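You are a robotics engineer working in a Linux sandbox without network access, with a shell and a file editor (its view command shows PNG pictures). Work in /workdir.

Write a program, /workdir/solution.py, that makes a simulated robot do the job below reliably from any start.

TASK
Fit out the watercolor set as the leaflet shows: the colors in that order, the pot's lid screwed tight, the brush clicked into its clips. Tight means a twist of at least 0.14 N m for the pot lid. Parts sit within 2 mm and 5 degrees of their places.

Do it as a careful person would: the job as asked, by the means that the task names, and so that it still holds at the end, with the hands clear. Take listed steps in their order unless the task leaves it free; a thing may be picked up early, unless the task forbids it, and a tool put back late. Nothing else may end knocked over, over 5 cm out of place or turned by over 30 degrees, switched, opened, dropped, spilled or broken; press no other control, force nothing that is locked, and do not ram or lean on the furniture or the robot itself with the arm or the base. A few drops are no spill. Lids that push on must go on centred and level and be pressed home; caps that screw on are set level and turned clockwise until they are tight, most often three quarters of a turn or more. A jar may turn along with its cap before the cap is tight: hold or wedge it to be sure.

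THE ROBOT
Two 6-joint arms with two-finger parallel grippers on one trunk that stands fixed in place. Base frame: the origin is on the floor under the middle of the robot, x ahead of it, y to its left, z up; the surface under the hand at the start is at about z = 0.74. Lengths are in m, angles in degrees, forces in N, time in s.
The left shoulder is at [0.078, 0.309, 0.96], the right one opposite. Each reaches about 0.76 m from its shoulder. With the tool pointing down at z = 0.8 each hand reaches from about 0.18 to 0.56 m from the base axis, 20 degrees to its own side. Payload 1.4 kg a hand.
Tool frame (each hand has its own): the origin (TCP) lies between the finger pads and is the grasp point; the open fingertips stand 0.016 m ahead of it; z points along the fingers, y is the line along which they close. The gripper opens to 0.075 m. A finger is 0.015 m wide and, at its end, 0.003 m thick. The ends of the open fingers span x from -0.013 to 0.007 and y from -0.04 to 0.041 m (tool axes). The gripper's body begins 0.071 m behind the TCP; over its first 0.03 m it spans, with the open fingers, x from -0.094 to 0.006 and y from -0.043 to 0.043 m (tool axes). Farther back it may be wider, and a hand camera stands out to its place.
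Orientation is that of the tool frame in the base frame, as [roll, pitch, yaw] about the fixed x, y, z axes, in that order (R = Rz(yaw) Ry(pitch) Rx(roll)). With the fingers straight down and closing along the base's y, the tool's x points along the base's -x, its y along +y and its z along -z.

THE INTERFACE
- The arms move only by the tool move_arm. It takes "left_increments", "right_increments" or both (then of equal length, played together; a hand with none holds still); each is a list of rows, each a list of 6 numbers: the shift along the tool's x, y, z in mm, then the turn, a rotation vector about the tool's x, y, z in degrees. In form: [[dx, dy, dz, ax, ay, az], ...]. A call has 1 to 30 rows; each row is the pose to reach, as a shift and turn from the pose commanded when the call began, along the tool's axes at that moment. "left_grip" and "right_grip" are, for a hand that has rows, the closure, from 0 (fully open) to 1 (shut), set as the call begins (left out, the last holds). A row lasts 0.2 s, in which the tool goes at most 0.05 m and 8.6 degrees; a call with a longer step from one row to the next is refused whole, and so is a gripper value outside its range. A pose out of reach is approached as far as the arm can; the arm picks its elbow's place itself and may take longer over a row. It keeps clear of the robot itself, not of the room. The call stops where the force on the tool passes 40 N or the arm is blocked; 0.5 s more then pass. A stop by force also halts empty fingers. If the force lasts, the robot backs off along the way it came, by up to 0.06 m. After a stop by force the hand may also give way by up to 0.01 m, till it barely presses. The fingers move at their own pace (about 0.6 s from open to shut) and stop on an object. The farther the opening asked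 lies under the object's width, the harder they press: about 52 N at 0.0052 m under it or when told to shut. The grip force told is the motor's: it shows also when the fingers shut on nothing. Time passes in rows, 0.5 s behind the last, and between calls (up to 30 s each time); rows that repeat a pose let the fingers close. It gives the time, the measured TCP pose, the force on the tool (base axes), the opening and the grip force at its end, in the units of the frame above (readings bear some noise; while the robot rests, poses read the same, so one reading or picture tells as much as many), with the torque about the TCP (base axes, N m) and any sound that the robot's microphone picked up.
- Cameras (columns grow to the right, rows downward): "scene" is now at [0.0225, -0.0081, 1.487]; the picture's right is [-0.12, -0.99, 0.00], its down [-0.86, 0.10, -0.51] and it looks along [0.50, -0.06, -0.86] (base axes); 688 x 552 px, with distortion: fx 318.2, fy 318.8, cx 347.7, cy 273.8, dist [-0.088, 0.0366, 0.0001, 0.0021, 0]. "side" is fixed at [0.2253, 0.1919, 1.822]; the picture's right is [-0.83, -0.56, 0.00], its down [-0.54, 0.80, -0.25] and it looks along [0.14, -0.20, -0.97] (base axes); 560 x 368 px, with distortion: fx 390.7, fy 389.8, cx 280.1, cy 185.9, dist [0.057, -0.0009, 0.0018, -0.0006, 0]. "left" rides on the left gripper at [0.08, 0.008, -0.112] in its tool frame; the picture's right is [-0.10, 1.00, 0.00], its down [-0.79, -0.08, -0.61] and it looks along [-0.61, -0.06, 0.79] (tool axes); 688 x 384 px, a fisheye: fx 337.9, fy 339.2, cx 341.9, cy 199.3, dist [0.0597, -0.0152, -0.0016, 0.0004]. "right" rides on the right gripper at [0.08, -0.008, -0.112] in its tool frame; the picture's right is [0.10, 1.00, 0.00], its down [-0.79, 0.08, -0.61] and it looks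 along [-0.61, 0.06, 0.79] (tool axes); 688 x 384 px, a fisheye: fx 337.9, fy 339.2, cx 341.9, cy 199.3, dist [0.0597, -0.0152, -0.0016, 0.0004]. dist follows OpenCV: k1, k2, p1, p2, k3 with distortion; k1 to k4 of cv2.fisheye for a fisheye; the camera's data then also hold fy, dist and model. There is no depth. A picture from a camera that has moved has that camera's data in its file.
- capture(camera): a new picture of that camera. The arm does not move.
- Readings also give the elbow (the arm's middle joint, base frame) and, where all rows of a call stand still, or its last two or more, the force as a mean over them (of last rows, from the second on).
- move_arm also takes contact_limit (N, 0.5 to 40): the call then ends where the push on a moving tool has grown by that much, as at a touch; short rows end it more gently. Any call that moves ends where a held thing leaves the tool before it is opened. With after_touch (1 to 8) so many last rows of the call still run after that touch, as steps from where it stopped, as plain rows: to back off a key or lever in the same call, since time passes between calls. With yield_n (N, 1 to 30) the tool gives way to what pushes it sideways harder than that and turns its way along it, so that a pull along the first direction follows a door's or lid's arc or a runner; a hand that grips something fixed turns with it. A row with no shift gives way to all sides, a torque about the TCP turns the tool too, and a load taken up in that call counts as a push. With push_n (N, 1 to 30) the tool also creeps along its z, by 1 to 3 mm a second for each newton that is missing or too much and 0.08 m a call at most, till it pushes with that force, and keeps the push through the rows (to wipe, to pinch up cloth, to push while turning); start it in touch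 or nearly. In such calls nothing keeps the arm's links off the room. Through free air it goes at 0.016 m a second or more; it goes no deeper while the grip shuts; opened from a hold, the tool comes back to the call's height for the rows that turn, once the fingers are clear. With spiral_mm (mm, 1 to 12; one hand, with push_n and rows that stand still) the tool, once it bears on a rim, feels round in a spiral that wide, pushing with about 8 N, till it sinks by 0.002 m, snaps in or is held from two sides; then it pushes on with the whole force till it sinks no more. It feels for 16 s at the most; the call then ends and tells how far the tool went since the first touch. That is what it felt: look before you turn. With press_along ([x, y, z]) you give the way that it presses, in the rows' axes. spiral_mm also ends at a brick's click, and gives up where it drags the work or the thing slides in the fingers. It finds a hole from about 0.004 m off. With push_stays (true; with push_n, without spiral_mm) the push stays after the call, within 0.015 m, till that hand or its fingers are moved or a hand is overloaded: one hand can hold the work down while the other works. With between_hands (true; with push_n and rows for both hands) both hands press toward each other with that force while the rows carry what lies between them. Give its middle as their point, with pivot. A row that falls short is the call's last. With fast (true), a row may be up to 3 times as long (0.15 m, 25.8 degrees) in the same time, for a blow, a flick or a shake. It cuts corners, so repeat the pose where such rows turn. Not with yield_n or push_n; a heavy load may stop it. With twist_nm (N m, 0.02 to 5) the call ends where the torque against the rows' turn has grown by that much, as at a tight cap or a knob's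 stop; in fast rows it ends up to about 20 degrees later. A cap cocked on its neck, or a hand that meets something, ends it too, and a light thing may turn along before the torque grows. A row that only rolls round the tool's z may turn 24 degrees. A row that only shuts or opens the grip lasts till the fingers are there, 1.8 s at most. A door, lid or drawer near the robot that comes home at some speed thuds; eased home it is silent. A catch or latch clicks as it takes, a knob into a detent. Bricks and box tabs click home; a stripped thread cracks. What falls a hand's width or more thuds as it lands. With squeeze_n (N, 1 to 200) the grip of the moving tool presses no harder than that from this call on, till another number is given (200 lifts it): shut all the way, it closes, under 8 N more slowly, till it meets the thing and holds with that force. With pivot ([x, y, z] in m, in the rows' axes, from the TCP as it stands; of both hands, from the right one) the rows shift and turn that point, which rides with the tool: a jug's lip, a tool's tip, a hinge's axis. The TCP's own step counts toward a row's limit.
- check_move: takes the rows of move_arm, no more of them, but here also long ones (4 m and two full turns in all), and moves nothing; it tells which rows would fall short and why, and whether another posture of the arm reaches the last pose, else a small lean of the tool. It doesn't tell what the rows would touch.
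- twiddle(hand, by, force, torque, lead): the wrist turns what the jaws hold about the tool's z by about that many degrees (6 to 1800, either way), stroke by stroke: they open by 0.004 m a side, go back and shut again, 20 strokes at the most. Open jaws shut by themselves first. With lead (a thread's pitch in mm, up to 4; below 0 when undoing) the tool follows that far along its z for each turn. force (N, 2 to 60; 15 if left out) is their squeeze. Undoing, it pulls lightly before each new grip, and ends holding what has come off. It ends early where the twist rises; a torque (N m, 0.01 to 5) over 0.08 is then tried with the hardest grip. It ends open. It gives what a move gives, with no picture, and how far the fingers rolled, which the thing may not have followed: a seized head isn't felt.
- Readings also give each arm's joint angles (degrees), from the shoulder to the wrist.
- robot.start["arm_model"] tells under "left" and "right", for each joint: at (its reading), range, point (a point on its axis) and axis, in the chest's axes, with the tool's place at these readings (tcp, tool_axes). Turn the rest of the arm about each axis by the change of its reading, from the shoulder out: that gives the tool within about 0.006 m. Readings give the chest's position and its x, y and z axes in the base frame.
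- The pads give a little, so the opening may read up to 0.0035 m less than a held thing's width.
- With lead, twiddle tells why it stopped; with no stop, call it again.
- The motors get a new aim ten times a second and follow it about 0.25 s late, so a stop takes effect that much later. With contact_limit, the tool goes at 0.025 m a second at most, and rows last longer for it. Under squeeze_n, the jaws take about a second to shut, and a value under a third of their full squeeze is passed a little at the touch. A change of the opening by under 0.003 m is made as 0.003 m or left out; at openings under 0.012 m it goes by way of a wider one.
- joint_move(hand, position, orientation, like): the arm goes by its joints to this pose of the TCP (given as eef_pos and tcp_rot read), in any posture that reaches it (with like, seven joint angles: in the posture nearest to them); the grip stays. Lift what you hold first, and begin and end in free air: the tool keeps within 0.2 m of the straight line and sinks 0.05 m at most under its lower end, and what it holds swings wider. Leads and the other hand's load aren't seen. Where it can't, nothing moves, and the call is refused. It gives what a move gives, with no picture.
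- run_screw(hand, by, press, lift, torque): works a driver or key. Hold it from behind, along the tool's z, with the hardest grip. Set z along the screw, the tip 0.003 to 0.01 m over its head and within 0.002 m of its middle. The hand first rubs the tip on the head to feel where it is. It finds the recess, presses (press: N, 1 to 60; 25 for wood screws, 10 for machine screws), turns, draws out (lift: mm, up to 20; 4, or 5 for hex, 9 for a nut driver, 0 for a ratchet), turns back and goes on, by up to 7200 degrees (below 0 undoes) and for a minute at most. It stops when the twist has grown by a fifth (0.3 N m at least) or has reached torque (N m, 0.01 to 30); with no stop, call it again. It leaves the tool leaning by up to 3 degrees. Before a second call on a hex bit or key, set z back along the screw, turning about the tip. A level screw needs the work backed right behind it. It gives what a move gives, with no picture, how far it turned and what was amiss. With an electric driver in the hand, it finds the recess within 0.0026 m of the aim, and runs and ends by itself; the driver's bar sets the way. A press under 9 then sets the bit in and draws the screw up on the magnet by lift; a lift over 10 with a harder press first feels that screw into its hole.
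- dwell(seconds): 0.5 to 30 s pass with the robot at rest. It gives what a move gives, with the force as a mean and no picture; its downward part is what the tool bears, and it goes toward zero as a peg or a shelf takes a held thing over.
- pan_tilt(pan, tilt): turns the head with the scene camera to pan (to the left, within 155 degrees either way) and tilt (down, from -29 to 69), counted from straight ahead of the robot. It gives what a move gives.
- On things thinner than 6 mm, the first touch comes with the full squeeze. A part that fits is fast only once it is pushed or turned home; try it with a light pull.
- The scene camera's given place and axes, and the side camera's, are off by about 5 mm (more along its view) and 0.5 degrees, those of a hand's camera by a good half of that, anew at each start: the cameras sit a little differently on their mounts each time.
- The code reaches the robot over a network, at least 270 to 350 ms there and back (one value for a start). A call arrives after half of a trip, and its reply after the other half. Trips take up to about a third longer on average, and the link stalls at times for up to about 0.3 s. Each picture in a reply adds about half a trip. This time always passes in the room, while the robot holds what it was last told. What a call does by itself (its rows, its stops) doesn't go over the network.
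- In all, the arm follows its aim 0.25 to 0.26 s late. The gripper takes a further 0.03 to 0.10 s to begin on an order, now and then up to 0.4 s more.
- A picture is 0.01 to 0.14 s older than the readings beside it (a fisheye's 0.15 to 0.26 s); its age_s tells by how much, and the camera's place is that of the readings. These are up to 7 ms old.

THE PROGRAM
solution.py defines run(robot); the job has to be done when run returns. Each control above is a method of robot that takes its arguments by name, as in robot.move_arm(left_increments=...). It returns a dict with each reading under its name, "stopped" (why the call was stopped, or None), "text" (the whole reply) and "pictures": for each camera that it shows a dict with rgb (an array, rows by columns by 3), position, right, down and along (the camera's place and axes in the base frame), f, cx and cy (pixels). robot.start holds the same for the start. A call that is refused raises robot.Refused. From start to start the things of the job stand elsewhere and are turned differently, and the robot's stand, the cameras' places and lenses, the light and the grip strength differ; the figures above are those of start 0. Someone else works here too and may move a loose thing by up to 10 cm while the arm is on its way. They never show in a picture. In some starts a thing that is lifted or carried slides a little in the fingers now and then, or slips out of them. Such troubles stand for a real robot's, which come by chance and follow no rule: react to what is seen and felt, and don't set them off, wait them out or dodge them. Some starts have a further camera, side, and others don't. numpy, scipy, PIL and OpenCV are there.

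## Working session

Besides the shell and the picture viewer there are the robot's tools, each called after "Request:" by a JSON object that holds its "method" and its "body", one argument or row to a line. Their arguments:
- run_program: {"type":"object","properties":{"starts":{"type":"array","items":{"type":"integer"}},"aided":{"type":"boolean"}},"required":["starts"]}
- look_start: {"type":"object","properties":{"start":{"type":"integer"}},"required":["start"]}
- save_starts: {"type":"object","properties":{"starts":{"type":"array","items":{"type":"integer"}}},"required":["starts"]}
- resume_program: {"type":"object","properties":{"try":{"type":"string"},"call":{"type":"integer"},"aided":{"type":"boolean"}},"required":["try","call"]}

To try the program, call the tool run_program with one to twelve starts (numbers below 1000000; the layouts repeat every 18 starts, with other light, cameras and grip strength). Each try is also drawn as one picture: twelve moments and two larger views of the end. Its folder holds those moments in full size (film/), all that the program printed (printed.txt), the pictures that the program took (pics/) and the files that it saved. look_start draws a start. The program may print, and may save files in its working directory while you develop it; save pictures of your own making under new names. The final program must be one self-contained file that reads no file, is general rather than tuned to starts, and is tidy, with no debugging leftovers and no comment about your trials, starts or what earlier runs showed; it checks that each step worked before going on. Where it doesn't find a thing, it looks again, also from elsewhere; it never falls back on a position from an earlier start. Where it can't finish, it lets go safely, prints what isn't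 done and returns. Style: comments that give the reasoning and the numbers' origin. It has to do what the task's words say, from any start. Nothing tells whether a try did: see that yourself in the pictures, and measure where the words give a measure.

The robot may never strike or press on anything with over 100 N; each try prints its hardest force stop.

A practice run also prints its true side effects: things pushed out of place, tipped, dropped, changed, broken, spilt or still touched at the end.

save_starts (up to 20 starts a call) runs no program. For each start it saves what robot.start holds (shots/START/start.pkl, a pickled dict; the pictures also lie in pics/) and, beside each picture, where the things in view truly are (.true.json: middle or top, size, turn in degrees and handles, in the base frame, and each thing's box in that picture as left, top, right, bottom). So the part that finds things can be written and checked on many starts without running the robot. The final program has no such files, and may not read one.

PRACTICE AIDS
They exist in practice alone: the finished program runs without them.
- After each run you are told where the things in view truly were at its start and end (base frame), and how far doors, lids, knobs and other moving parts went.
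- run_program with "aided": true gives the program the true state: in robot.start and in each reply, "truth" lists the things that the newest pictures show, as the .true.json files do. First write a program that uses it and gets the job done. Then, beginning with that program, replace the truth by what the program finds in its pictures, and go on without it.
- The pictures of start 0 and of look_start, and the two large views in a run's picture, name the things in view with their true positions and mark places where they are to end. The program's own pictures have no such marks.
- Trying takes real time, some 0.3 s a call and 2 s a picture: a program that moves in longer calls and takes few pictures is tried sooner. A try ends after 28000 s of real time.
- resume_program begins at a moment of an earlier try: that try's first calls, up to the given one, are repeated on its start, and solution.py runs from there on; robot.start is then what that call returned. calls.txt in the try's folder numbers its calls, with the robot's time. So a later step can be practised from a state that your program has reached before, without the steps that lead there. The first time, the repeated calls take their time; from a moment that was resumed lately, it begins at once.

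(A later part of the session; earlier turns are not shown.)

Request:
{"method": "run_program", "body": {
  "starts": [37,39,41,42,43,44,46,47,48,49,50,52],
  "aided": true
}}

```text
start 37: the program ran to its end; ended at 1761 s after 736 calls; force stops 0; side effects: none; picture: runs/027_start37/film.png
truly, at the start (base frame, m): paint set block middle [0.576, -0.112, 0.755], turned -93.0 degrees; pan rack middle [0.582, 0.155, 0.754], turned -92.0 degrees; pan rack middle [0.733, -0.022, 0.746], turned 118.0 degrees; watercolor cake middle [0.507, 0.132, 0.755], turned -95.0 degrees; watercolor cake middle [0.399, 0.006, 0.747], turned 107.0 degrees; watercolor cake middle [0.509, 0.184, 0.755], turned -89.0 degrees; watercolor cake middle [0.366, -0.245, 0.747], turned 49.0 degrees; watercolor cake middle [0.723, -0.166, 0.747], turned 89.0 degrees; watercolor cake middle [0.531, 0.083, 0.755], turned 83.0 degrees; watercolor cake middle [0.524, 0.24, 0.755], turned -27.0 degrees; watercolor cake middle [0.401, -0.079, 0.747], turned -43.0 degrees; water pot middle [0.428, -0.192, 0.763], turned 63.0 degrees; mixing dish middle [0.538, -0.394, 0.757], turned 83.0 degrees; pot lid middle [0.628, -0.482, 0.746], turned 47.0 degrees; travel brush middle [0.475, -0.335, 0.761], turned -90.0 degrees; brush and pot board middle [0.55, -0.345, 0.751], turned -90.0 degrees
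truly, at the end (base frame, m): paint set block middle [0.575, -0.112, 0.755], turned -93.0 degrees; pan rack middle [0.561, -0.073, 0.759], turned -93.0 degrees; pan rack middle [0.719, -0.076, 0.746], turned 120.0 degrees; watercolor cake middle [0.508, 0.132, 0.755], turned -95.0 degrees; watercolor cake middle [0.399, 0.006, 0.747], turned 107.0 degrees; watercolor cake middle [0.51, 0.184, 0.755], turned -89.0 degrees; watercolor cake middle [0.366, -0.245, 0.747], turned 49.0 degrees; watercolor cake middle [0.564, -0.035, 0.768], turned 87.0 degrees; watercolor cake middle [0.562, -0.06, 0.768], turned 86.0 degrees; watercolor cake middle [0.56, -0.085, 0.768], turned 87.0 degrees; watercolor cake middle [0.559, -0.11, 0.768], turned 86.0 degrees; water pot middle [0.616, -0.18, 0.776], turned -169.0 degrees; mixing dish middle [0.552, -0.176, 0.762], turned -39.0 degrees; pot lid middle [0.616, -0.18, 0.795], turned -82.0 degrees; travel brush middle [0.512, -0.098, 0.769], turned -93.0 degrees; yellow t-shirt middle [0.572, -0.623, 0.762], its own corners (two of the hem, then the upper outer ends) [[0.521, -0.63, 0.745], [0.54, -0.621, 0.742], [0.61, -0.68, 0.741], [0.488, -0.545, 0.741]], the middle of its top edge [0.62, -0.579, 0.742], 22% lying open

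start 39: the program ran to its end; ended at 1748 s after 767 calls; force stops 0; side effects: none; picture: runs/027_start39/film.png
truly, at the start (base frame, m): paint set block middle [0.461, -0.051, 0.755], turned 102.0 degrees; pan rack middle [0.468, 0.209, 0.754], turned 93.0 degrees; pan rack middle [0.587, 0.284, 0.753], turned 167.0 degrees; watercolor cake middle [0.409, 0.179, 0.755], turned -92.0 degrees; watercolor cake middle [0.645, 0.104, 0.747], turned 122.0 degrees; watercolor cake middle [0.411, 0.262, 0.755], turned 163.0 degrees; watercolor cake middle [0.264, 0.158, 0.747], turned -133.0 degrees; watercolor cake middle [0.314, 0.042, 0.747], turned -175.0 degrees; watercolor cake middle [0.312, -0.031, 0.747], turned 90.0 degrees; watercolor cake middle [0.418, 0.334, 0.747], turned 135.0 degrees; watercolor cake middle [0.32, -0.14, 0.747], turned -140.0 degrees; water pot middle [0.619, -0.183, 0.763], turned -123.0 degrees; mixing dish middle [0.435, -0.326, 0.757], turned 178.0 degrees; pot lid middle [0.298, -0.393, 0.746], turned -165.0 degrees; travel brush middle [0.375, -0.285, 0.761], turned -90.0 degrees; pan board middle [0.442, 0.206, 0.744], turned -89.0 degrees
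truly, at the end (base frame, m): paint set block middle [0.461, -0.051, 0.755], turned 102.0 degrees; pan rack middle [0.484, -0.084, 0.759], turned 102.0 degrees; pan rack middle [0.426, -0.097, 0.759], turned 102.0 degrees; watercolor cake middle [0.434, -0.134, 0.768], turned -78.0 degrees; watercolor cake middle [0.428, -0.109, 0.768], turned 102.0 degrees; watercolor cake middle [0.423, -0.085, 0.768], turned 102.0 degrees; watercolor cake middle [0.418, -0.06, 0.768], turned 102.0 degrees; watercolor cake middle [0.491, -0.121, 0.768], turned -78.0 degrees; watercolor cake middle [0.486, -0.096, 0.768], turned 102.0 degrees; watercolor cake middle [0.481, -0.072, 0.768], turned -78.0 degrees; watercolor cake middle [0.476, -0.048, 0.768], turned -78.0 degrees; water pot middle [0.404, 0.004, 0.776], turned 60.0 degrees; mixing dish middle [0.467, 0.017, 0.762], turned 74.0 degrees; pot lid middle [0.404, 0.004, 0.795], turned -117.0 degrees; travel brush middle [0.525, -0.047, 0.769], turned 102.0 degrees; yellow t-shirt middle [0.472, -0.573, 0.762], its own corners (two of the hem, then the upper outer ends) [[0.421, -0.58, 0.745], [0.44, -0.571, 0.742], [0.51, -0.63, 0.741], [0.388, -0.495, 0.741]], the middle of its top edge [0.52, -0.529, 0.742], 22% lying open

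start 41: the program ran to its end; ended at 1357 s after 613 calls; force stops 0; side effects: none; picture: runs/027_start41/film.png
truly, at the start (base frame, m): paint set block middle [0.448, -0.007, 0.755], turned -176.0 degrees; pan rack middle [0.49, 0.253, 0.754], turned -90.0 degrees; pan rack middle [0.628, 0.024, 0.746], turned 96.0 degrees; watercolor cake middle [0.43, 0.213, 0.755], turned 70.0 degrees; watercolor cake middle [0.477, 0.133, 0.752], turned -16.0 degrees; watercolor cake middle [0.422, 0.29, 0.755], turned -16.0 degrees; watercolor cake middle [0.554, 0.279, 0.755], turned -79.0 degrees; watercolor cake middle [0.546, 0.368, 0.753], turned -162.0 degrees; watercolor cake middle [0.563, 0.147, 0.755], turned 140.0 degrees; watercolor cake middle [0.465, 0.358, 0.755], turned 159.0 degrees; watercolor cake middle [0.284, 0.209, 0.747], turned -18.0 degrees; water pot middle [0.637, -0.113, 0.763], turned 171.0 degrees; mixing dish middle [0.422, -0.301, 0.757], turned 53.0 degrees; pot lid middle [0.726, -0.241, 0.746], turned 120.0 degrees; travel brush middle [0.351, -0.24, 0.761], turned -88.0 degrees; yellow t-shirt middle [0.472, -0.523, 0.762], its own corners (two of the hem, then the upper outer ends) [[0.421, -0.53, 0.745], [0.44, -0.521, 0.742], [0.51, -0.58, 0.741], [0.388, -0.445, 0.741]], the middle of its top edge [0.52, -0.479, 0.742], 22% lying open
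truly, at the end (base frame, m): paint set block middle [0.364, 0.01, 0.755], turned -175.0 degrees; pan rack middle [0.405, -0.031, 0.759], turned -175.0 degrees; pan rack middle [0.4, 0.029, 0.759], turned -176.0 degrees; watercolor cake middle [0.443, -0.027, 0.768], turned -175.0 degrees; watercolor cake middle [0.418, -0.029, 0.768], turned 5.0 degrees; watercolor cake middle [0.392, -0.032, 0.768], turned 4.0 degrees; watercolor cake middle [0.368, -0.033, 0.768], turned 5.0 degrees; watercolor cake middle [0.437, 0.032, 0.768], turned -175.0 degrees; watercolor cake middle [0.413, 0.03, 0.768], turned -176.0 degrees; watercolor cake middle [0.388, 0.028, 0.768], turned -176.0 degrees; watercolor cake middle [0.363, 0.025, 0.768], turned 5.0 degrees; water pot middle [0.302, -0.038, 0.776], turned 135.0 degrees; mixing dish middle [0.296, 0.025, 0.762], turned 4.0 degrees; pot lid middle [0.302, -0.038, 0.795], turned -71.0 degrees; travel brush middle [0.369, 0.075, 0.769], turned -175.0 degrees; yellow t-shirt middle [0.472, -0.523, 0.762], its own corners (two of the hem, then the upper outer ends) [[0.421, -0.53, 0.745], [0.44, -0.521, 0.742], [0.51, -0.58, 0.741], [0.388, -0.445, 0.741]], the middle of its top edge [0.52, -0.479, 0.742], 22% lying open

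start 42: the program ran to its end; ended at 1801 s after 837 calls; force stops 0; side effects: none; picture: runs/027_start42/film.png
truly, at the start (base frame, m): paint set block middle [0.516, -0.053, 0.755], turned -6.0 degrees; pan rack middle [0.493, 0.198, 0.754], turned -91.0 degrees; pan rack middle [0.561, 0.318, 0.753], turned 15.0 degrees; watercolor cake middle [0.418, 0.15, 0.755], turned 24.0 degrees; watercolor cake middle [0.574, 0.122, 0.755], turned 141.0 degrees; watercolor cake middle [0.419, 0.225, 0.755], turned -88.0 degrees; watercolor cake middle [0.594, 0.194, 0.753], turned -150.0 degrees; watercolor cake middle [0.314, -0.023, 0.747], turned 165.0 degrees; watercolor cake middle [0.621, 0.069, 0.747], turned -91.0 degrees; watercolor cake middle [0.465, 0.317, 0.751], turned -93.0 degrees; watercolor cake middle [0.482, 0.067, 0.749], turned -97.0 degrees; water pot middle [0.271, -0.151, 0.763], turned 152.0 degrees; mixing dish middle [0.466, -0.31, 0.757], turned -83.0 degrees; pot lid middle [0.64, -0.256, 0.746], turned -126.0 degrees; travel brush middle [0.353, -0.288, 0.761], turned -88.0 degrees; brush and pot board middle [0.429, -0.296, 0.751], turned -88.0 degrees
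truly, at the end (base frame, m): paint set block middle [0.517, -0.052, 0.755], turned -7.0 degrees; pan rack middle [0.477, -0.064, 0.759], turned -7.0 degrees; pan rack middle [0.484, -0.004, 0.759], turned 173.0 degrees; watercolor cake middle [0.447, 0.0, 0.768], turned -7.0 degrees; watercolor cake middle [0.472, -0.003, 0.768], turned 173.0 degrees; watercolor cake middle [0.497, -0.006, 0.768], turned -7.0 degrees; watercolor cake middle [0.522, -0.009, 0.768], turned 173.0 degrees; watercolor cake middle [0.44, -0.06, 0.768], turned 173.0 degrees; watercolor cake middle [0.465, -0.063, 0.768], turned -6.0 degrees; watercolor cake middle [0.49, -0.066, 0.768], turned 173.0 degrees; watercolor cake middle [0.515, -0.069, 0.768], turned 174.0 degrees; water pot middle [0.588, -0.016, 0.776], turned 52.0 degrees; mixing dish middle [0.58, -0.08, 0.762], turned 77.0 degrees; pot lid middle [0.588, -0.016, 0.795], turned 15.0 degrees; travel brush middle [0.499, -0.115, 0.769], turned -7.0 degrees; yellow t-shirt middle [0.472, -0.573, 0.762], its own corners (two of the hem, then the upper outer ends) [[0.421, -0.58, 0.745], [0.44, -0.571, 0.742], [0.51, -0.63, 0.741], [0.388, -0.495, 0.741]], the middle of its top edge [0.52, -0.529, 0.742], 22% lying open

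start 43: the program ran to its end; ended at 1611 s after 698 calls; force stops 0; side effects: none; picture: runs/027_start43/film.png
truly, at the start (base frame, m): paint set block middle [0.536, -0.106, 0.755], turned -96.0 degrees; pan rack middle [0.548, 0.157, 0.754], turned -91.0 degrees; pan rack middle [0.678, 0.101, 0.751], turned -169.0 degrees; watercolor cake middle [0.494, 0.131, 0.755], turned 48.0 degrees; watercolor cake middle [0.329, 0.221, 0.747], turned -115.0 degrees; watercolor cake middle [0.475, 0.184, 0.755], turned -88.0 degrees; watercolor cake middle [0.343, -0.087, 0.747], turned 177.0 degrees; watercolor cake middle [0.35, 0.077, 0.749], turned 167.0 degrees; watercolor cake middle [0.536, 0.052, 0.755], turned 164.0 degrees; watercolor cake middle [0.476, 0.254, 0.755], turned 0.0 degrees; watercolor cake middle [0.621, 0.251, 0.755], turned -82.0 degrees; water pot middle [0.389, -0.202, 0.763], turned -97.0 degrees; mixing dish middle [0.461, -0.314, 0.757], turned -96.0 degrees; pot lid middle [0.567, -0.389, 0.754], turned 23.0 degrees; travel brush middle [0.415, -0.343, 0.761], turned -97.0 degrees; brush and pot board middle [0.488, -0.363, 0.751], turned -97.0 degrees
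truly, at the end (base frame, m): paint set block middle [0.535, -0.106, 0.755], turned -96.0 degrees; pan rack middle [0.583, -0.073, 0.759], turned -96.0 degrees; pan rack middle [0.523, -0.066, 0.759], turned 84.0 degrees; watercolor cake middle [0.587, -0.036, 0.768], turned 84.0 degrees; watercolor cake middle [0.585, -0.061, 0.768], turned -96.0 degrees; watercolor cake middle [0.581, -0.086, 0.768], turned 84.0 degrees; watercolor cake middle [0.579, -0.111, 0.768], turned 84.0 degrees; watercolor cake middle [0.527, -0.029, 0.768], turned 84.0 degrees; watercolor cake middle [0.524, -0.054, 0.768], turned 84.0 degrees; watercolor cake middle [0.522, -0.079, 0.768], turned 83.0 degrees; watercolor cake middle [0.519, -0.103, 0.768], turned -96.0 degrees; water pot middle [0.572, -0.176, 0.776], turned -109.0 degrees; mixing dish middle [0.509, -0.169, 0.762], turned -1.0 degrees; pot lid middle [0.572, -0.176, 0.795], turned -59.0 degrees; travel brush middle [0.473, -0.089, 0.769], turned -96.0 degrees; brush and pot board middle [0.488, -0.363, 0.751], turned -97.0 degrees

start 44: the program ran to its end; ended at 1487 s after 668 calls; force stops 0; side effects: none; picture: runs/027_start44/film.png
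truly, at the start (base frame, m): paint set block middle [0.432, -0.013, 0.755], turned -97.0 degrees; pan rack middle [0.44, 0.253, 0.754], turned -90.0 degrees; pan rack middle [0.566, -0.163, 0.746], turned -1.0 degrees; watercolor cake middle [0.392, 0.227, 0.755], turned -175.0 degrees; watercolor cake middle [0.623, 0.168, 0.747], turned 50.0 degrees; watercolor cake middle [0.366, 0.279, 0.755], turned -87.0 degrees; watercolor cake middle [0.229, 0.232, 0.747], turned 68.0 degrees; watercolor cake middle [0.235, -0.108, 0.747], turned -132.0 degrees; watercolor cake middle [0.292, -0.014, 0.747], turned -108.0 degrees; watercolor cake middle [0.393, 0.359, 0.755], turned 6.0 degrees; watercolor cake middle [0.307, 0.237, 0.755], turned -176.0 degrees; water pot middle [0.579, -0.265, 0.763], turned -91.0 degrees; mixing dish middle [0.351, -0.242, 0.757], turned -143.0 degrees; pot lid middle [0.532, -0.393, 0.746], turned -3.0 degrees; travel brush middle [0.3, -0.273, 0.761], turned -87.0 degrees; pan board middle [0.4, 0.253, 0.744], turned -90.0 degrees
truly, at the end (base frame, m): paint set block middle [0.431, -0.013, 0.755], turned -97.0 degrees; pan rack middle [0.42, 0.027, 0.759], turned -97.0 degrees; pan rack middle [0.48, 0.02, 0.759], turned 83.0 degrees; watercolor cake middle [0.484, 0.058, 0.768], turned -97.0 degrees; watercolor cake middle [0.481, 0.032, 0.768], turned -97.0 degrees; watercolor cake middle [0.478, 0.008, 0.768], turned -98.0 degrees; watercolor cake middle [0.475, -0.017, 0.768], turned -97.0 degrees; watercolor cake middle [0.424, 0.064, 0.768], turned 83.0 degrees; watercolor cake middle [0.421, 0.039, 0.768], turned -97.0 degrees; watercolor cake middle [0.418, 0.014, 0.768], turned -97.0 degrees; watercolor cake middle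 [0.415, -0.011, 0.768], turned 83.0 degrees; water pot middle [0.468, -0.084, 0.776], turned 30.0 degrees; mixing dish middle [0.405, -0.075, 0.762], turned -53.0 degrees; pot lid middle [0.468, -0.084, 0.795], turned 177.0 degrees; travel brush middle [0.369, 0.005, 0.769], turned -96.0 degrees; yellow t-shirt middle [0.422, -0.523, 0.762], its own corners (two of the hem, then the upper outer ends) [[0.371, -0.53, 0.745], [0.39, -0.521, 0.742], [0.46, -0.58, 0.741], [0.338, -0.445, 0.741]], the middle of its top edge [0.47, -0.479, 0.742], 22% lying open

start 46: the program ran to its end; ended at 524 s after 224 calls; force stops 1, the hardest at 40 N; side effects: pal pink is still touched; picture: runs/027_start46/film.png
truly, at the start (base frame, m): paint set block middle [0.554, -0.008, 0.755], turned -97.0 degrees; pan rack middle [0.547, 0.291, 0.754], turned -91.0 degrees; pan rack middle [0.63, 0.34, 0.754], turned -59.0 degrees; watercolor cake middle [0.498, 0.219, 0.755], turned 8.0 degrees; watercolor cake middle [0.564, 0.199, 0.755], turned -86.0 degrees; watercolor cake middle [0.466, 0.279, 0.755], turned -87.0 degrees; watercolor cake middle [0.374, 0.079, 0.747], turned 80.0 degrees; watercolor cake middle [0.416, 0.136, 0.752], turned 179.0 degrees; watercolor cake middle [0.336, 0.356, 0.747], turned -2.0 degrees; watercolor cake middle [0.496, 0.351, 0.755], turned 47.0 degrees; watercolor cake middle [0.368, -0.035, 0.747], turned 150.0 degrees; water pot middle [0.312, -0.112, 0.763], turned -131.0 degrees; mixing dish middle [0.494, -0.303, 0.757], turned 152.0 degrees; pot lid middle [0.327, -0.249, 0.746], turned -162.0 degrees; travel brush middle [0.439, -0.251, 0.761], turned -89.0 degrees; brush and pot board middle [0.514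, -0.26, 0.751], turned -89.0 degrees
truly, at the end (base frame, m): paint set block middle [0.553, -0.007, 0.755], turned -96.0 degrees; pan rack middle [0.541, 0.033, 0.759], turned -96.0 degrees; pan rack middle [0.6, 0.027, 0.759], turned -96.0 degrees; watercolor cake middle [0.605, 0.064, 0.768], turned 84.0 degrees; watercolor cake middle [0.602, 0.039, 0.768], turned -96.0 degrees; watercolor cake middle [0.599, 0.014, 0.768], turned -96.0 degrees; watercolor cake middle [0.597, -0.016, 0.781], turned 83.0 degrees; watercolor cake middle [0.416, 0.136, 0.752], turned 179.0 degrees; watercolor cake middle [0.336, 0.356, 0.747], turned -2.0 degrees; watercolor cake middle [0.496, 0.351, 0.755], turned 47.0 degrees; watercolor cake middle [0.368, -0.035, 0.747], turned 150.0 degrees; water pot middle [0.312, -0.112, 0.763], turned -131.0 degrees; mixing dish middle [0.494, -0.303, 0.757], turned 152.0 degrees; pot lid middle [0.327, -0.249, 0.746], turned -162.0 degrees; travel brush middle [0.439, -0.251, 0.761], turned -89.0 degrees; leaflet middle [0.846, -0.036, 0.873], turned -86.0 degrees

start 47: the program ran to its end; ended at 1172 s after 515 calls; force stops 0; side effects: none; picture: runs/027_start47/film.png
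truly, at the start (base frame, m): paint set block middle [0.37, -0.006, 0.755], turned -78.0 degrees; pan rack middle [0.38, 0.286, 0.754], turned 77.0 degrees; pan rack middle [0.345, 0.159, 0.754], turned 175.0 degrees; watercolor cake middle [0.316, 0.227, 0.755], turned -93.0 degrees; watercolor cake middle [0.254, 0.408, 0.747], turned -27.0 degrees; watercolor cake middle [0.316, 0.279, 0.755], turned -87.0 degrees; watercolor cake middle [0.22, 0.072, 0.747], turned -50.0 degrees; watercolor cake middle [0.534, 0.2, 0.747], turned -104.0 degrees; watercolor cake middle [0.242, 0.303, 0.755], turned 53.0 degrees; watercolor cake middle [0.319, 0.368, 0.753], turned -172.0 degrees; watercolor cake middle [0.204, -0.059, 0.747], turned 108.0 degrees; water pot middle [0.526, 0.122, 0.763], turned 97.0 degrees; mixing dish middle [0.331, -0.214, 0.757], turned -85.0 degrees; pot lid middle [0.435, -0.35, 0.754], turned -27.0 degrees; travel brush middle [0.282, -0.266, 0.761], turned -82.0 degrees; pan board middle [0.35, 0.253, 0.744], turned -90.0 degrees
truly, at the end (base frame, m): paint set block middle [0.37, -0.006, 0.755], turned -78.0 degrees; pan rack middle [0.346, 0.027, 0.759], turned 102.0 degrees; pan rack middle [0.405, 0.04, 0.759], turned -78.0 degrees; watercolor cake middle [0.397, 0.076, 0.768], turned -78.0 degrees; watercolor cake middle [0.403, 0.052, 0.768], turned -78.0 degrees; watercolor cake middle [0.408, 0.028, 0.768], turned -78.0 degrees; watercolor cake middle [0.413, 0.003, 0.768], turned -77.0 degrees; watercolor cake middle [0.338, 0.064, 0.768], turned -78.0 degrees; watercolor cake middle [0.343, 0.04, 0.768], turned -78.0 degrees; watercolor cake middle [0.349, 0.015, 0.768], turned 102.0 degrees; watercolor cake middle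 [0.354, -0.009, 0.768], turned -78.0 degrees; water pot middle [0.427, -0.061, 0.776], turned -163.0 degrees; mixing dish middle [0.365, -0.074, 0.762], turned 164.0 degrees; pot lid middle [0.427, -0.061, 0.795], turned 91.0 degrees; travel brush middle [0.305, -0.01, 0.769], turned -78.0 degrees; yellow t-shirt middle [0.372, -0.523, 0.762], its own corners (two of the hem, then the upper outer ends) [[0.321, -0.53, 0.745], [0.34, -0.521, 0.742], [0.41, -0.58, 0.741], [0.288, -0.445, 0.741]], the middle of its top edge [0.42, -0.479, 0.742], 22% lying open

start 48: the program ran to its end; ended at 1731 s after 752 calls; force stops 1, the hardest at 40 N; side effects: pal brush is still touched; picture: runs/027_start48/film.png
truly, at the start (base frame, m): paint set block middle [0.508, -0.08, 0.755], turned 9.0 degrees; pan rack middle [0.53, 0.154, 0.754], turned -89.0 degrees; pan rack middle [0.615, 0.133, 0.754], turned -178.0 degrees; watercolor cake middle [0.456, 0.127, 0.755], turned -92.0 degrees; watercolor cake middle [0.363, 0.196, 0.755], turned 84.0 degrees; watercolor cake middle [0.456, 0.179, 0.755], turned -86.0 degrees; watercolor cake middle [0.703, 0.076, 0.747], turned -70.0 degrees; watercolor cake middle [0.7, -0.032, 0.747], turned -169.0 degrees; watercolor cake middle [0.361, -0.025, 0.747], turned -17.0 degrees; watercolor cake middle [0.44, 0.28, 0.749], turned -95.0 degrees; watercolor cake middle [0.567, 0.272, 0.752], turned -179.0 degrees; water pot middle [0.412, -0.22, 0.763], turned 107.0 degrees; mixing dish middle [0.528, -0.33, 0.757], turned 12.0 degrees; pot lid middle [0.592, -0.251, 0.754], turned 69.0 degrees; travel brush middle [0.425, -0.335, 0.761], turned -90.0 degrees; brush and pot board middle [0.5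, -0.345, 0.751], turned -90.0 degrees
truly, at the end (base frame, m): paint set block middle [0.509, -0.08, 0.755], turned 9.0 degrees; pan rack middle [0.474, -0.102, 0.759], turned 9.0 degrees; pan rack middle [0.465, -0.042, 0.759], turned -171.0 degrees; watercolor cake middle [0.428, -0.047, 0.768], turned 9.0 degrees; watercolor cake middle [0.452, -0.043, 0.768], turned -171.0 degrees; watercolor cake middle [0.477, -0.04, 0.768], turned 7.0 degrees; watercolor cake middle [0.502, -0.036, 0.768], turned 9.0 degrees; watercolor cake middle [0.437, -0.108, 0.768], turned -171.0 degrees; watercolor cake middle [0.462, -0.104, 0.768], turned 8.0 degrees; watercolor cake middle [0.487, -0.1, 0.768], turned 8.0 degrees; watercolor cake middle [0.511, -0.096, 0.768], turned 9.0 degrees; water pot middle [0.568, -0.027, 0.776], turned 162.0 degrees; mixing dish middle [0.578, -0.089, 0.762], turned -169.0 degrees; pot lid middle [0.568, -0.027, 0.795], turned -108.0 degrees; travel brush middle [0.504, -0.145, 0.769], turned 8.0 degrees; brush and pot board middle [0.498, -0.345, 0.751], turned -90.0 degrees

start 49: the program ran to its end; ended at 979 s after 444 calls; force stops 1, the hardest at 40 N; side effects: none; picture: runs/027_start49/film.png
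truly, at the start (base frame, m): paint set block middle [0.574, 0.015, 0.755], turned -90.0 degrees; pan rack middle [0.578, 0.258, 0.754], turned 94.0 degrees; pan rack middle [0.728, 0.03, 0.746], turned 86.0 degrees; watercolor cake middle [0.516, 0.227, 0.755], turned -93.0 degrees; watercolor cake middle [0.418, 0.381, 0.747], turned 147.0 degrees; watercolor cake middle [0.516, 0.279, 0.755], turned -87.0 degrees; watercolor cake middle [0.374, 0.32, 0.747], turned -143.0 degrees; watercolor cake middle [0.453, 0.158, 0.755], turned -109.0 degrees; watercolor cake middle [0.432, 0.307, 0.755], turned 114.0 degrees; watercolor cake middle [0.555, 0.379, 0.751], turned -176.0 degrees; watercolor cake middle [0.605, 0.361, 0.755], turned 122.0 degrees; water pot middle [0.71, -0.263, 0.763], turned -35.0 degrees; mixing dish middle [0.518, -0.239, 0.757], turned 93.0 degrees; pot lid middle [0.425, -0.082, 0.746], turned -165.0 degrees; travel brush middle [0.475, -0.235, 0.761], turned -90.0 degrees; yellow t-shirt middle [0.572, -0.523, 0.762], its own corners (two of the hem, then the upper outer ends) [[0.521, -0.53, 0.745], [0.54, -0.521, 0.742], [0.61, -0.58, 0.741], [0.488, -0.445, 0.741]], the middle of its top edge [0.62, -0.479, 0.742], 22% lying open
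truly, at the end (base frame, m): paint set block middle [0.565, 0.015, 0.755], turned -90.0 degrees; pan rack middle [0.549, 0.053, 0.759], turned 90.0 degrees; pan rack middle [0.609, 0.054, 0.759], turned 90.0 degrees; watercolor cake middle [0.609, 0.092, 0.768], turned -90.0 degrees; watercolor cake middle [0.609, 0.067, 0.768], turned 90.0 degrees; watercolor cake middle [0.609, 0.042, 0.768], turned -90.0 degrees; watercolor cake middle [0.609, 0.016, 0.768], turned -90.0 degrees; watercolor cake middle [0.549, 0.09, 0.768], turned -90.0 degrees; watercolor cake middle [0.549, 0.068, 0.771], turned -94.0 degrees; watercolor cake middle [0.549, 0.045, 0.771], turned 90.0 degrees; watercolor cake middle [0.549, 0.016, 0.768], turned -90.0 degrees; water pot middle [0.71, -0.263, 0.763], turned -35.0 degrees; mixing dish middle [0.518, -0.239, 0.757], turned 93.0 degrees; pot lid middle [0.425, -0.082, 0.746], turned -165.0 degrees; travel brush middle [0.475, -0.235, 0.761], turned -90.0 degrees; brush and pot board middle [0.55, -0.245, 0.751], turned -90.0 degrees

start 50: the program ran to its end; ended at 989 s after 443 calls; force stops 0; side effects: pal lid is still touched; picture: runs/027_start50/film.png
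truly, at the start (base frame, m): paint set block middle [0.448, -0.058, 0.755], turned -85.0 degrees; pan rack middle [0.443, 0.194, 0.754], turned -88.0 degrees; pan rack middle [0.594, -0.005, 0.746], turned 89.0 degrees; watercolor cake middle [0.393, 0.171, 0.755], turned 79.0 degrees; watercolor cake middle [0.514, 0.31, 0.754], turned 4.0 degrees; watercolor cake middle [0.368, 0.218, 0.755], turned -85.0 degrees; watercolor cake middle [0.228, 0.189, 0.747], turned -38.0 degrees; watercolor cake middle [0.237, -0.157, 0.747], turned -69.0 degrees; watercolor cake middle [0.28, 0.219, 0.755], turned 22.0 degrees; watercolor cake middle [0.39, 0.29, 0.755], turned 149.0 degrees; watercolor cake middle [0.511, 0.19, 0.755], turned 1.0 degrees; water pot middle [0.668, -0.288, 0.763], turned -67.0 degrees; mixing dish middle [0.363, -0.284, 0.757], turned 167.0 degrees; pot lid middle [0.572, -0.237, 0.746], turned -71.0 degrees; travel brush middle [0.311, -0.319, 0.761], turned -77.0 degrees; pan board middle [0.403, 0.193, 0.744], turned -88.0 degrees
truly, at the end (base frame, m): paint set block middle [0.448, -0.058, 0.755], turned -85.0 degrees; pan rack middle [0.428, -0.022, 0.759], turned -85.0 degrees; pan rack middle [0.489, -0.016, 0.759], turned 95.0 degrees; watercolor cake middle [0.485, 0.021, 0.768], turned 95.0 degrees; watercolor cake middle [0.487, -0.004, 0.768], turned -85.0 degrees; watercolor cake middle [0.49, -0.029, 0.768], turned -85.0 degrees; watercolor cake middle [0.493, -0.054, 0.768], turned -85.0 degrees; watercolor cake middle [0.425, 0.015, 0.768], turned -85.0 degrees; watercolor cake middle [0.427, -0.009, 0.768], turned -85.0 degrees; watercolor cake middle [0.429, -0.034, 0.768], turned 96.0 degrees; watercolor cake middle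 [0.431, -0.06, 0.768], turned -85.0 degrees; water pot middle [0.498, -0.118, 0.794], turned -131.0 degrees; mixing dish middle [0.363, -0.284, 0.757], turned 167.0 degrees; pot lid middle [0.497, -0.118, 0.818], turned -45.0 degrees; travel brush middle [0.311, -0.319, 0.761], turned -77.0 degrees; brush and pot board middle [0.387, -0.312, 0.751], turned -77.0 degrees

start 52: the program ran to its end; ended at 1986 s after 865 calls; force stops 0; side effects: none; picture: runs/027_start52/film.png
truly, at the start (base frame, m): paint set block middle [0.5, -0.163, 0.755], turned -88.0 degrees; pan rack middle [0.489, 0.099, 0.754], turned -88.0 degrees; pan rack middle [0.644, 0.022, 0.746], turned 85.0 degrees; watercolor cake middle [0.416, 0.07, 0.755], turned -91.0 degrees; watercolor cake middle [0.347, 0.001, 0.755], turned 50.0 degrees; watercolor cake middle [0.436, 0.123, 0.755], turned 157.0 degrees; watercolor cake middle [0.292, -0.18, 0.747], turned 173.0 degrees; watercolor cake middle [0.331, -0.053, 0.747], turned 79.0 degrees; watercolor cake middle [0.558, 0.205, 0.755], turned 112.0 degrees; watercolor cake middle [0.474, 0.205, 0.755], turned 125.0 degrees; watercolor cake middle [0.446, 0.262, 0.747], turned -168.0 degrees; water pot middle [0.618, -0.339, 0.758], turned 97.0 degrees; mixing dish middle [0.478, -0.443, 0.757], turned 55.0 degrees; pot lid middle [0.283, -0.393, 0.746], turned -40.0 degrees; travel brush middle [0.382, -0.398, 0.761], turned -91.0 degrees; brush and pot board middle [0.458, -0.408, 0.751], turned -91.0 degrees
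truly, at the end (base frame, m): paint set block middle [0.582, -0.146, 0.755], turned -86.0 degrees; pan rack middle [0.563, -0.109, 0.759], turned -86.0 degrees; pan rack middle [0.624, -0.105, 0.759], turned 94.0 degrees; watercolor cake middle [0.621, -0.067, 0.768], turned -86.0 degrees; watercolor cake middle [0.622, -0.092, 0.768], turned 94.0 degrees; watercolor cake middle [0.625, -0.117, 0.768], turned 94.0 degrees; watercolor cake middle [0.626, -0.143, 0.768], turned 94.0 degrees; watercolor cake middle [0.56, -0.072, 0.768], turned -86.0 degrees; watercolor cake middle [0.562, -0.097, 0.768], turned 94.0 degrees; watercolor cake middle [0.564, -0.122, 0.768], turned 94.0 degrees; watercolor cake middle [0.566, -0.147, 0.768], turned -86.0 degrees; water pot middle [0.632, -0.208, 0.776], turned 25.0 degrees; mixing dish middle [0.567, -0.212, 0.762], turned 89.0 degrees; pot lid middle [0.632, -0.208, 0.795], turned -80.0 degrees; travel brush middle [0.518, -0.14, 0.769], turned -85.0 degrees; brush and pot board middle [0.457, -0.408, 0.751], turned -90.0 degrees
```

```bash
cd /workdir; for r in runs/027_start*; do echo "== $r"; grep -h "TROUBLE\|CRASH\|CAPPED\|UNDONE\|END real\|stopped\|Error" $r/notes.txt | cut -c1-150; done
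```

```text
== runs/027_start37
[97] TROUBLE the rack lies otherwise than was thought
[110] TROUBLE the rack lies otherwise than was thought
[125] TROUBLE the rack lies otherwise than was thought
[160] TROUBLE the rack lies otherwise than was thought
[177] TROUBLE the rack lies otherwise than was thought
[303] TROUBLE the purple cake doesn't sit right
[380] TROUBLE the blue cake doesn't go in
[736] UNDONE ["the rack isn't in its place", "the yellow cake isn't in its place", "the orange cake isn't in its place", "the red cake isn't in its pl
[736] END real 2613
== runs/027_start39
[293] TROUBLE the fingers don't get hold of the green cake
[363] TROUBLE the pot lies otherwise than was thought
[398] TROUBLE the fingers don't get hold of the pot
[402] TROUBLE the pot isn't where it was
[417] TROUBLE the pot lies otherwise than was thought
[421] TROUBLE the pot lies otherwise than was thought
[450] TROUBLE the lid isn't where it was
[650] TROUBLE the block doesn't show where it was
[704] TROUBLE out of reach
[767] UNDONE []
[767] END real 3035
== runs/027_start41
[404] TROUBLE the lid doesn't go on the pot
[613] UNDONE []
[613] END real 2084
== runs/027_start42
[115] TROUBLE the rack doesn't go in
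[354] TROUBLE the green cake lies otherwise than was thought
[722] TROUBLE the brush doesn't click into its clips
[762] TROUBLE the fingers don't get hold of the brush
[837] UNDONE []
[837] END real 3211
== runs/027_start43
[698] UNDONE []
[698] END real 2699
== runs/027_start44
[263] TROUBLE the pink cake doesn't go in
[577] TROUBLE the dish doesn't go in
[589] TROUBLE the dish isn't where it was
[668] UNDONE []
[668] END real 2412
== runs/027_start46
[224] right stopped: stopped in row 13 (right hand): the force on the tool passed its limit at 40 N (the readings are from after the stop); the comman
[224] TROUBLE the arm was stopped
[224] TROUBLE out of reach
[224] TROUBLE out of reach
[224] TROUBLE out of reach
[224] TROUBLE out of reach
[224] TROUBLE out of reach
[224] TROUBLE out of reach
[224] TROUBLE out of reach
[224] TROUBLE out of reach
[224] TROUBLE out of reach
[224] TROUBLE out of reach
[224] TROUBLE out of reach
[224] TROUBLE out of reach
[224] TROUBLE out of reach
[224] TROUBLE out of reach
[224] CAPPED
[224] END real 743
== runs/027_start47
[515] UNDONE []
[515] END real 1790
== runs/027_start48
[207] TROUBLE out of reach
[224] TROUBLE the pink cake lies otherwise than was thought
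[455] TROUBLE the lid doesn't go on the pot
[639] TROUBLE the block doesn't show where it was
[674] TROUBLE the dish isn't where it was
[708] TROUBLE the dish doesn't sit right
[752] right stopped: stopped in row 4 (right hand): the force on the tool passed its limit at 40 N (the readings are from after the stop); the command
[752] TROUBLE the arm was stopped
[752] TROUBLE out of reach
[752] TROUBLE out of reach
[752] TROUBLE out of reach
[752] TROUBLE out of reach
[752] TROUBLE out of reach
[752] TROUBLE out of reach
[752] TROUBLE out of reach
[752] TROUBLE out of reach
[752] CAPPED
[752] END real 2728
== runs/027_start49
[99] TROUBLE the rack lies otherwise than was thought
[114] TROUBLE the rack lies otherwise than was thought
[127] TROUBLE the block doesn't show where it was
[397] TROUBLE the brown cake doesn't go in
[434] right stopped: stopped in row 11 (right hand): the force on the tool passed its limit at 40 N (the readings are from after the stop); the comman
[434] TROUBLE the arm was stopped
[435] TROUBLE out of reach
[436] TROUBLE out of reach
[437] TROUBLE out of reach
[438] TROUBLE out of reach
[439] TROUBLE out of reach
[440] TROUBLE out of reach
[441] TROUBLE out of reach
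[442] TROUBLE out of reach
[443] TROUBLE out of reach
[444] TROUBLE out of reach
[444] CAPPED
[444] END real 1420
== runs/027_start50
[366] TROUBLE the pot lies otherwise than was thought
[371] TROUBLE the pot isn't where it was
[434] TROUBLE the lid doesn't sit right
[443] TROUBLE that is out of the right arm's reach
[443] TROUBLE that is out of the right arm's reach
[443] TROUBLE that is out of the right arm's reach
[443] TROUBLE that is out of the right arm's reach
[443] TROUBLE that is out of the right arm's reach
[443] TROUBLE that is out of the right arm's reach
[443] TROUBLE that is out of the right arm's reach
[443] TROUBLE that is out of the right arm's reach
[443] TROUBLE that is out of the right arm's reach
[443] TROUBLE that is out of the right arm's reach
[443] TROUBLE that is out of the right arm's reach
[443] TROUBLE that is out of the right arm's reach
[443] CAPPED
[443] END real 1386
== runs/027_start52
[113] TROUBLE the block doesn't show where it was
[187] TROUBLE the block doesn't show where it was
[228] TROUBLE the block doesn't show where it was
[476] TROUBLE the brown cake is nowhere to be seen
[558] TROUBLE the pot lies otherwise than was thought
[643] TROUBLE the lid doesn't go on the pot
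[676] TROUBLE the block doesn't show where it was
[865] UNDONE []
[865] END real 3453
```

```bash
cd /workdir && cat dev/no.py dev/ov.py | head -50; python dev/no.py 027_start46 . 196 224 | cut -c1-330 | head -60
```

```text
import sys,re
run=sys.argv[1]; pat=sys.argv[2] if len(sys.argv)>2 else '.'; lo=int(sys.argv[3]) if len(sys.argv)>3 else 0; hi=int(sys.argv[4]) if len(sys.argv)>4 else 99999
seen={}; out=[]
for l in open('/workdir/runs/%s/notes.txt'%run):
    m=re.match(r'\[(\d+)\]',l)
    if not m: continue
    if lo<=int(m[1])<=hi and re.search(pat,l):
        l=re.sub(r'(\d\.\d\d)\d+',r'\1',l.rstrip()); l=re.sub(r' +',' ',l).replace('[ ','[').replace(' ]',']')
        if l in seen: seen[l]+=1
        else: seen[l]=1; out.append(l)
for l in out: print(l[:170]+(' x%d'%seen[l] if seen[l]>1 else ''))
import sys,cv2,glob,numpy as np
sys.path.insert(0,'/workdir/dev')
from dbg import *
# ov.py run cols scale [x0,y0,x1,y1 (in picture px) | full] n...
d=glob.glob('/workdir/runs/'+sys.argv[1]+'*')[0]; cols=int(sys.argv[2]); sc=float(sys.argv[3]); crop=None; ims=[]; bare=False
for n in sys.argv[4:]:
    if ',' in n: crop=list(map(int,n.split(','))); continue
    if n=='full': crop=None; continue
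    if n=='bare': bare=True; continue
    if '_start' in n: d=glob.glob('/workdir/runs/'+n)[0]; continue
    for f in sorted(glob.glob(d+'/raw/%04d_*'%int(n))):
        p,items,_=load(f); im=draw(p,[] if bare else items,sc)[:,:,::-1].copy()
        if crop: im=im[int(crop[1]*sc):int(crop[3]*sc),int(crop[0]*sc):int(crop[2]*sc)].copy()
        cv2.putText(im,f.split('/')[-1][:-4],(4,18),0,.6,(0,0,255),2); ims.append(im)
H=max(i.shape[0] for i in ims);W=max(i.shape[1] for i in ims)
ims=[cv2.copyMakeBorder(i,0,H-i.shape[0],0,W-i.shape[1],0) for i in ims]
while len(ims)%cols: ims.append(ims[0]*0)
cv2.imwrite('/workdir/tmp/a.png',np.vstack([np.hstack(ims[i:i+cols]) for i in range(0,len(ims),cols)]))
[198] sight 0.70/151 [0. -2.1 0.5 0.4 0.3 0.9]
[200] sight 0.72/257 [0.3 -1.2 0.6 -0.2 -0.2 0.2]
[200] JUDGE red cake seated 0.76/0.68 wrong 2 0.41 free 0.77/0.69 [0.6 -0.8 -0.2 -0.3 -0.4 0.] [0.5 -0.9 -0.1 -0.1 -0.1 0.]
[200] TRUE red cake [0.3 -0.7 0.5] tilt 0 yaw 0.0 [0.76, 0.77]
[200] MARK pink cake real 663 clock 464.2
[200] PLAN pink cake right w 30 lean 45 45 cost 5.8 last
[208] inspect pink cake merit 0.76 0.72 [-1. 2.1 -1.3 -0. 0. -0.5] foot 739.2
[209] settle [-0.6 -1. -0.5]
[211] closed 28.7 of 30 [-0.1 -0.1 -0.5 -0.1 0.1 -0.1]
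[212] in hand 0.67 0.73 [0.6 -0.1 0.7 -0. -0. -0.]
[212] bite off -1.3 [-0.2 -0.3 1.3]
[213] costs [99. 8.5 99. 2. 102.6 9.1 102.6 6.]
[213] insert (-1, -1) 1
[216] in hand 0.64 0.77 [0.6 -0.1 -0.7 -0. -0.2 0.1]
[216] sight 0.72/158 [-1.8 0.8 0.7 -0.7 0.2 0.5]
[219] level [2.2 -1.4 5.3 -0.9 -0.6 -0.1] [-6.1, -0.3, 1.9]
[220] in hand 0.66 0.75 [-0.4 0.1 0.4 0.1 0.1 -0.1]
[220] sight 0.65/171 [-0.7 -0.1 -0. -0.5 -0.1 0.6]
[220] set [-3.6 2.3 6.]
[220] TRUE pink cake [-4.8 2.4 5.6] tilt 1 yaw 0.0 [0.76, 0.78]
[221] insert (-1, -1) 1
[223] in hand 0.67 0.80 [0.4 -0. -0.3 -0. -0.1 0.1]
[223] sight 0.70/166 [-2.9 2.2 2.3 -0.7 0.2 0.6]
[224] right stopped: stopped in row 13 (right hand): the force on the tool passed its limit at 40 N (the readings are from after the stop); the commanded pose is now the 
[224] TROUBLE the arm was stopped
[224] TROUBLE out of reach x14
[224] MARK purple cake real 743 clock 523.4
[224] CAPPED
[224] END real 743
```

```bash
cd /workdir && python dev/no.py 027_start48 . 735 752 | cut -c1-330 | head -50;  python dev/no.py 027_start49 . 420 436 | cut -c1-330 | head -40; python dev/no.py 027_start50 . 428 443 | cut -c1-250 | head -30
```

```text
[737] inspect brush merit 0.71 0.69 [0.2 -1.1 -1.7 -0.5 0. -0.] foot 751.4
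[738] settle [0.7 -0. 2.]
[739] settle [-0.5 -1.2 -1.3]
[741] closed 8.9 of 10 [-1.3 -0.6 0.8 0.1 -0.1 0.4]
[742] in hand 0.66 0.75 [0.7 -0.4 0.2 0.1 -0.8 0.3]
[742] bite off 0.6 [0.5 -1.8 -0.6]
[746] in hand 0.58 0.74 [-0.1 0.4 0.4 -0.1 -0.2 0.1]
[746] sight 0.65/101 [-3.9 2. 2.5 0. -0.3 -0.2]
[747] settle [-0.2 -0. -1.6]
[749] in hand 0.59 0.72 [0.2 0.3 -0.4 -0.1 -0.3 -0.4]
[749] sight 0.89/76 [3.9 1.1 0.8 0.4 -0.2 -0.2]
[749] in clips 0.58 0.0 [0.4 3. 6.9] [0.4 1.7 -0.7] False
[749] TRUE brush [-9.7 3.3 7.] tilt 7 yaw 0.0 [0.76, 0.78]
[752] right stopped: stopped in row 4 (right hand): the force on the tool passed its limit at 40 N (the readings are from after the stop); the commanded pose is now the m
[752] TROUBLE the arm was stopped
[752] TROUBLE out of reach x8
[752] CAPPED
[752] END real 2728
[420] in hand 0.59 0.63 [-0.7 0.4 0.9 -0.2 0.2 0.1]
[420] sight 0.75/193 [0. -0.4 0.3 -0. -0.2 -0.1]
[420] set [0.7 -0.1 0.4]
[420] TRUE brown cake [0.6 -0.6 0.5] tilt 0 yaw 0.0 [0.76, 0.77]
[425] sight 0.76/210 [0. -0.4 1. -0.2 -0.1 -0.]
[427] sight 0.77/251 [-0.1 0.3 -0. 0.1 -0.2 0.2]
[427] JUDGE brown cake seated 0.76/0.69 wrong 1 0.48 free 0.77/0.71 [0.9 -1.2 0.2 -0.6 -0.4 -0.5] [1. -1.3 0.2 0. -0. -0.3]
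[427] TRUE brown cake [-0.4 -0.6 0.5] tilt 0 yaw 0.0 [0.76, 0.77]
[427] MARK pot real 1386 clock 947.2
[427] PLAN pot right w 38 lean 36 36 cost 4.5 last
[434] right stopped: stopped in row 11 (right hand): the force on the tool passed its limit at 40 N (the readings are from after the stop); the commanded pose is now the 
[434] TROUBLE the arm was stopped
[435] TROUBLE out of reach
[436] TROUBLE out of reach
[432] sight 0.77/102 [-0.5 2.3 0.4 -0. -0.4 -0.1]
[434] sight 0.86/151 [-0.3 0.7 0.5 0.3 0.3 0.1]
[434] JUDGE lid seated 0.46/0.35 wrong 1 0.47 free 0.74/0.80 [-1.3 0.1 2.7 -1.6 -15. -0.] [-1.7 -0.1 0.2 0.1 -0.1 -2.]
[434] TRUE lid [-3.3 1.1 2.2] tilt 15 yaw 35.0 [0.78, 0.81]
[434] TROUBLE the lid doesn't sit right
[434] PLAN lid right w 43 lean 8 8 cost 1.0 last
[438] inspect lid merit 0.77 0.69 [-1.6 0.7 -1.2 -0.5 0.3 0.] foot 788.9
[439] settle [-1.7 0.6 -0.7]
[441] closed 42.2 of 43 [-0.6 1. -0.4 0.2 -0.2 0.1]
[442] in hand 0.75 0.78 [5.8 0.1 -0.7 -0.2 -13.4 0.]
[442] bite off 0.9 [1.2 3.3 -0.9]
[443] TROUBLE that is out of the right arm's reach x12
[443] MARK dish real 1386 clock 988.9
[443] CAPPED
[443] END real 1386
```

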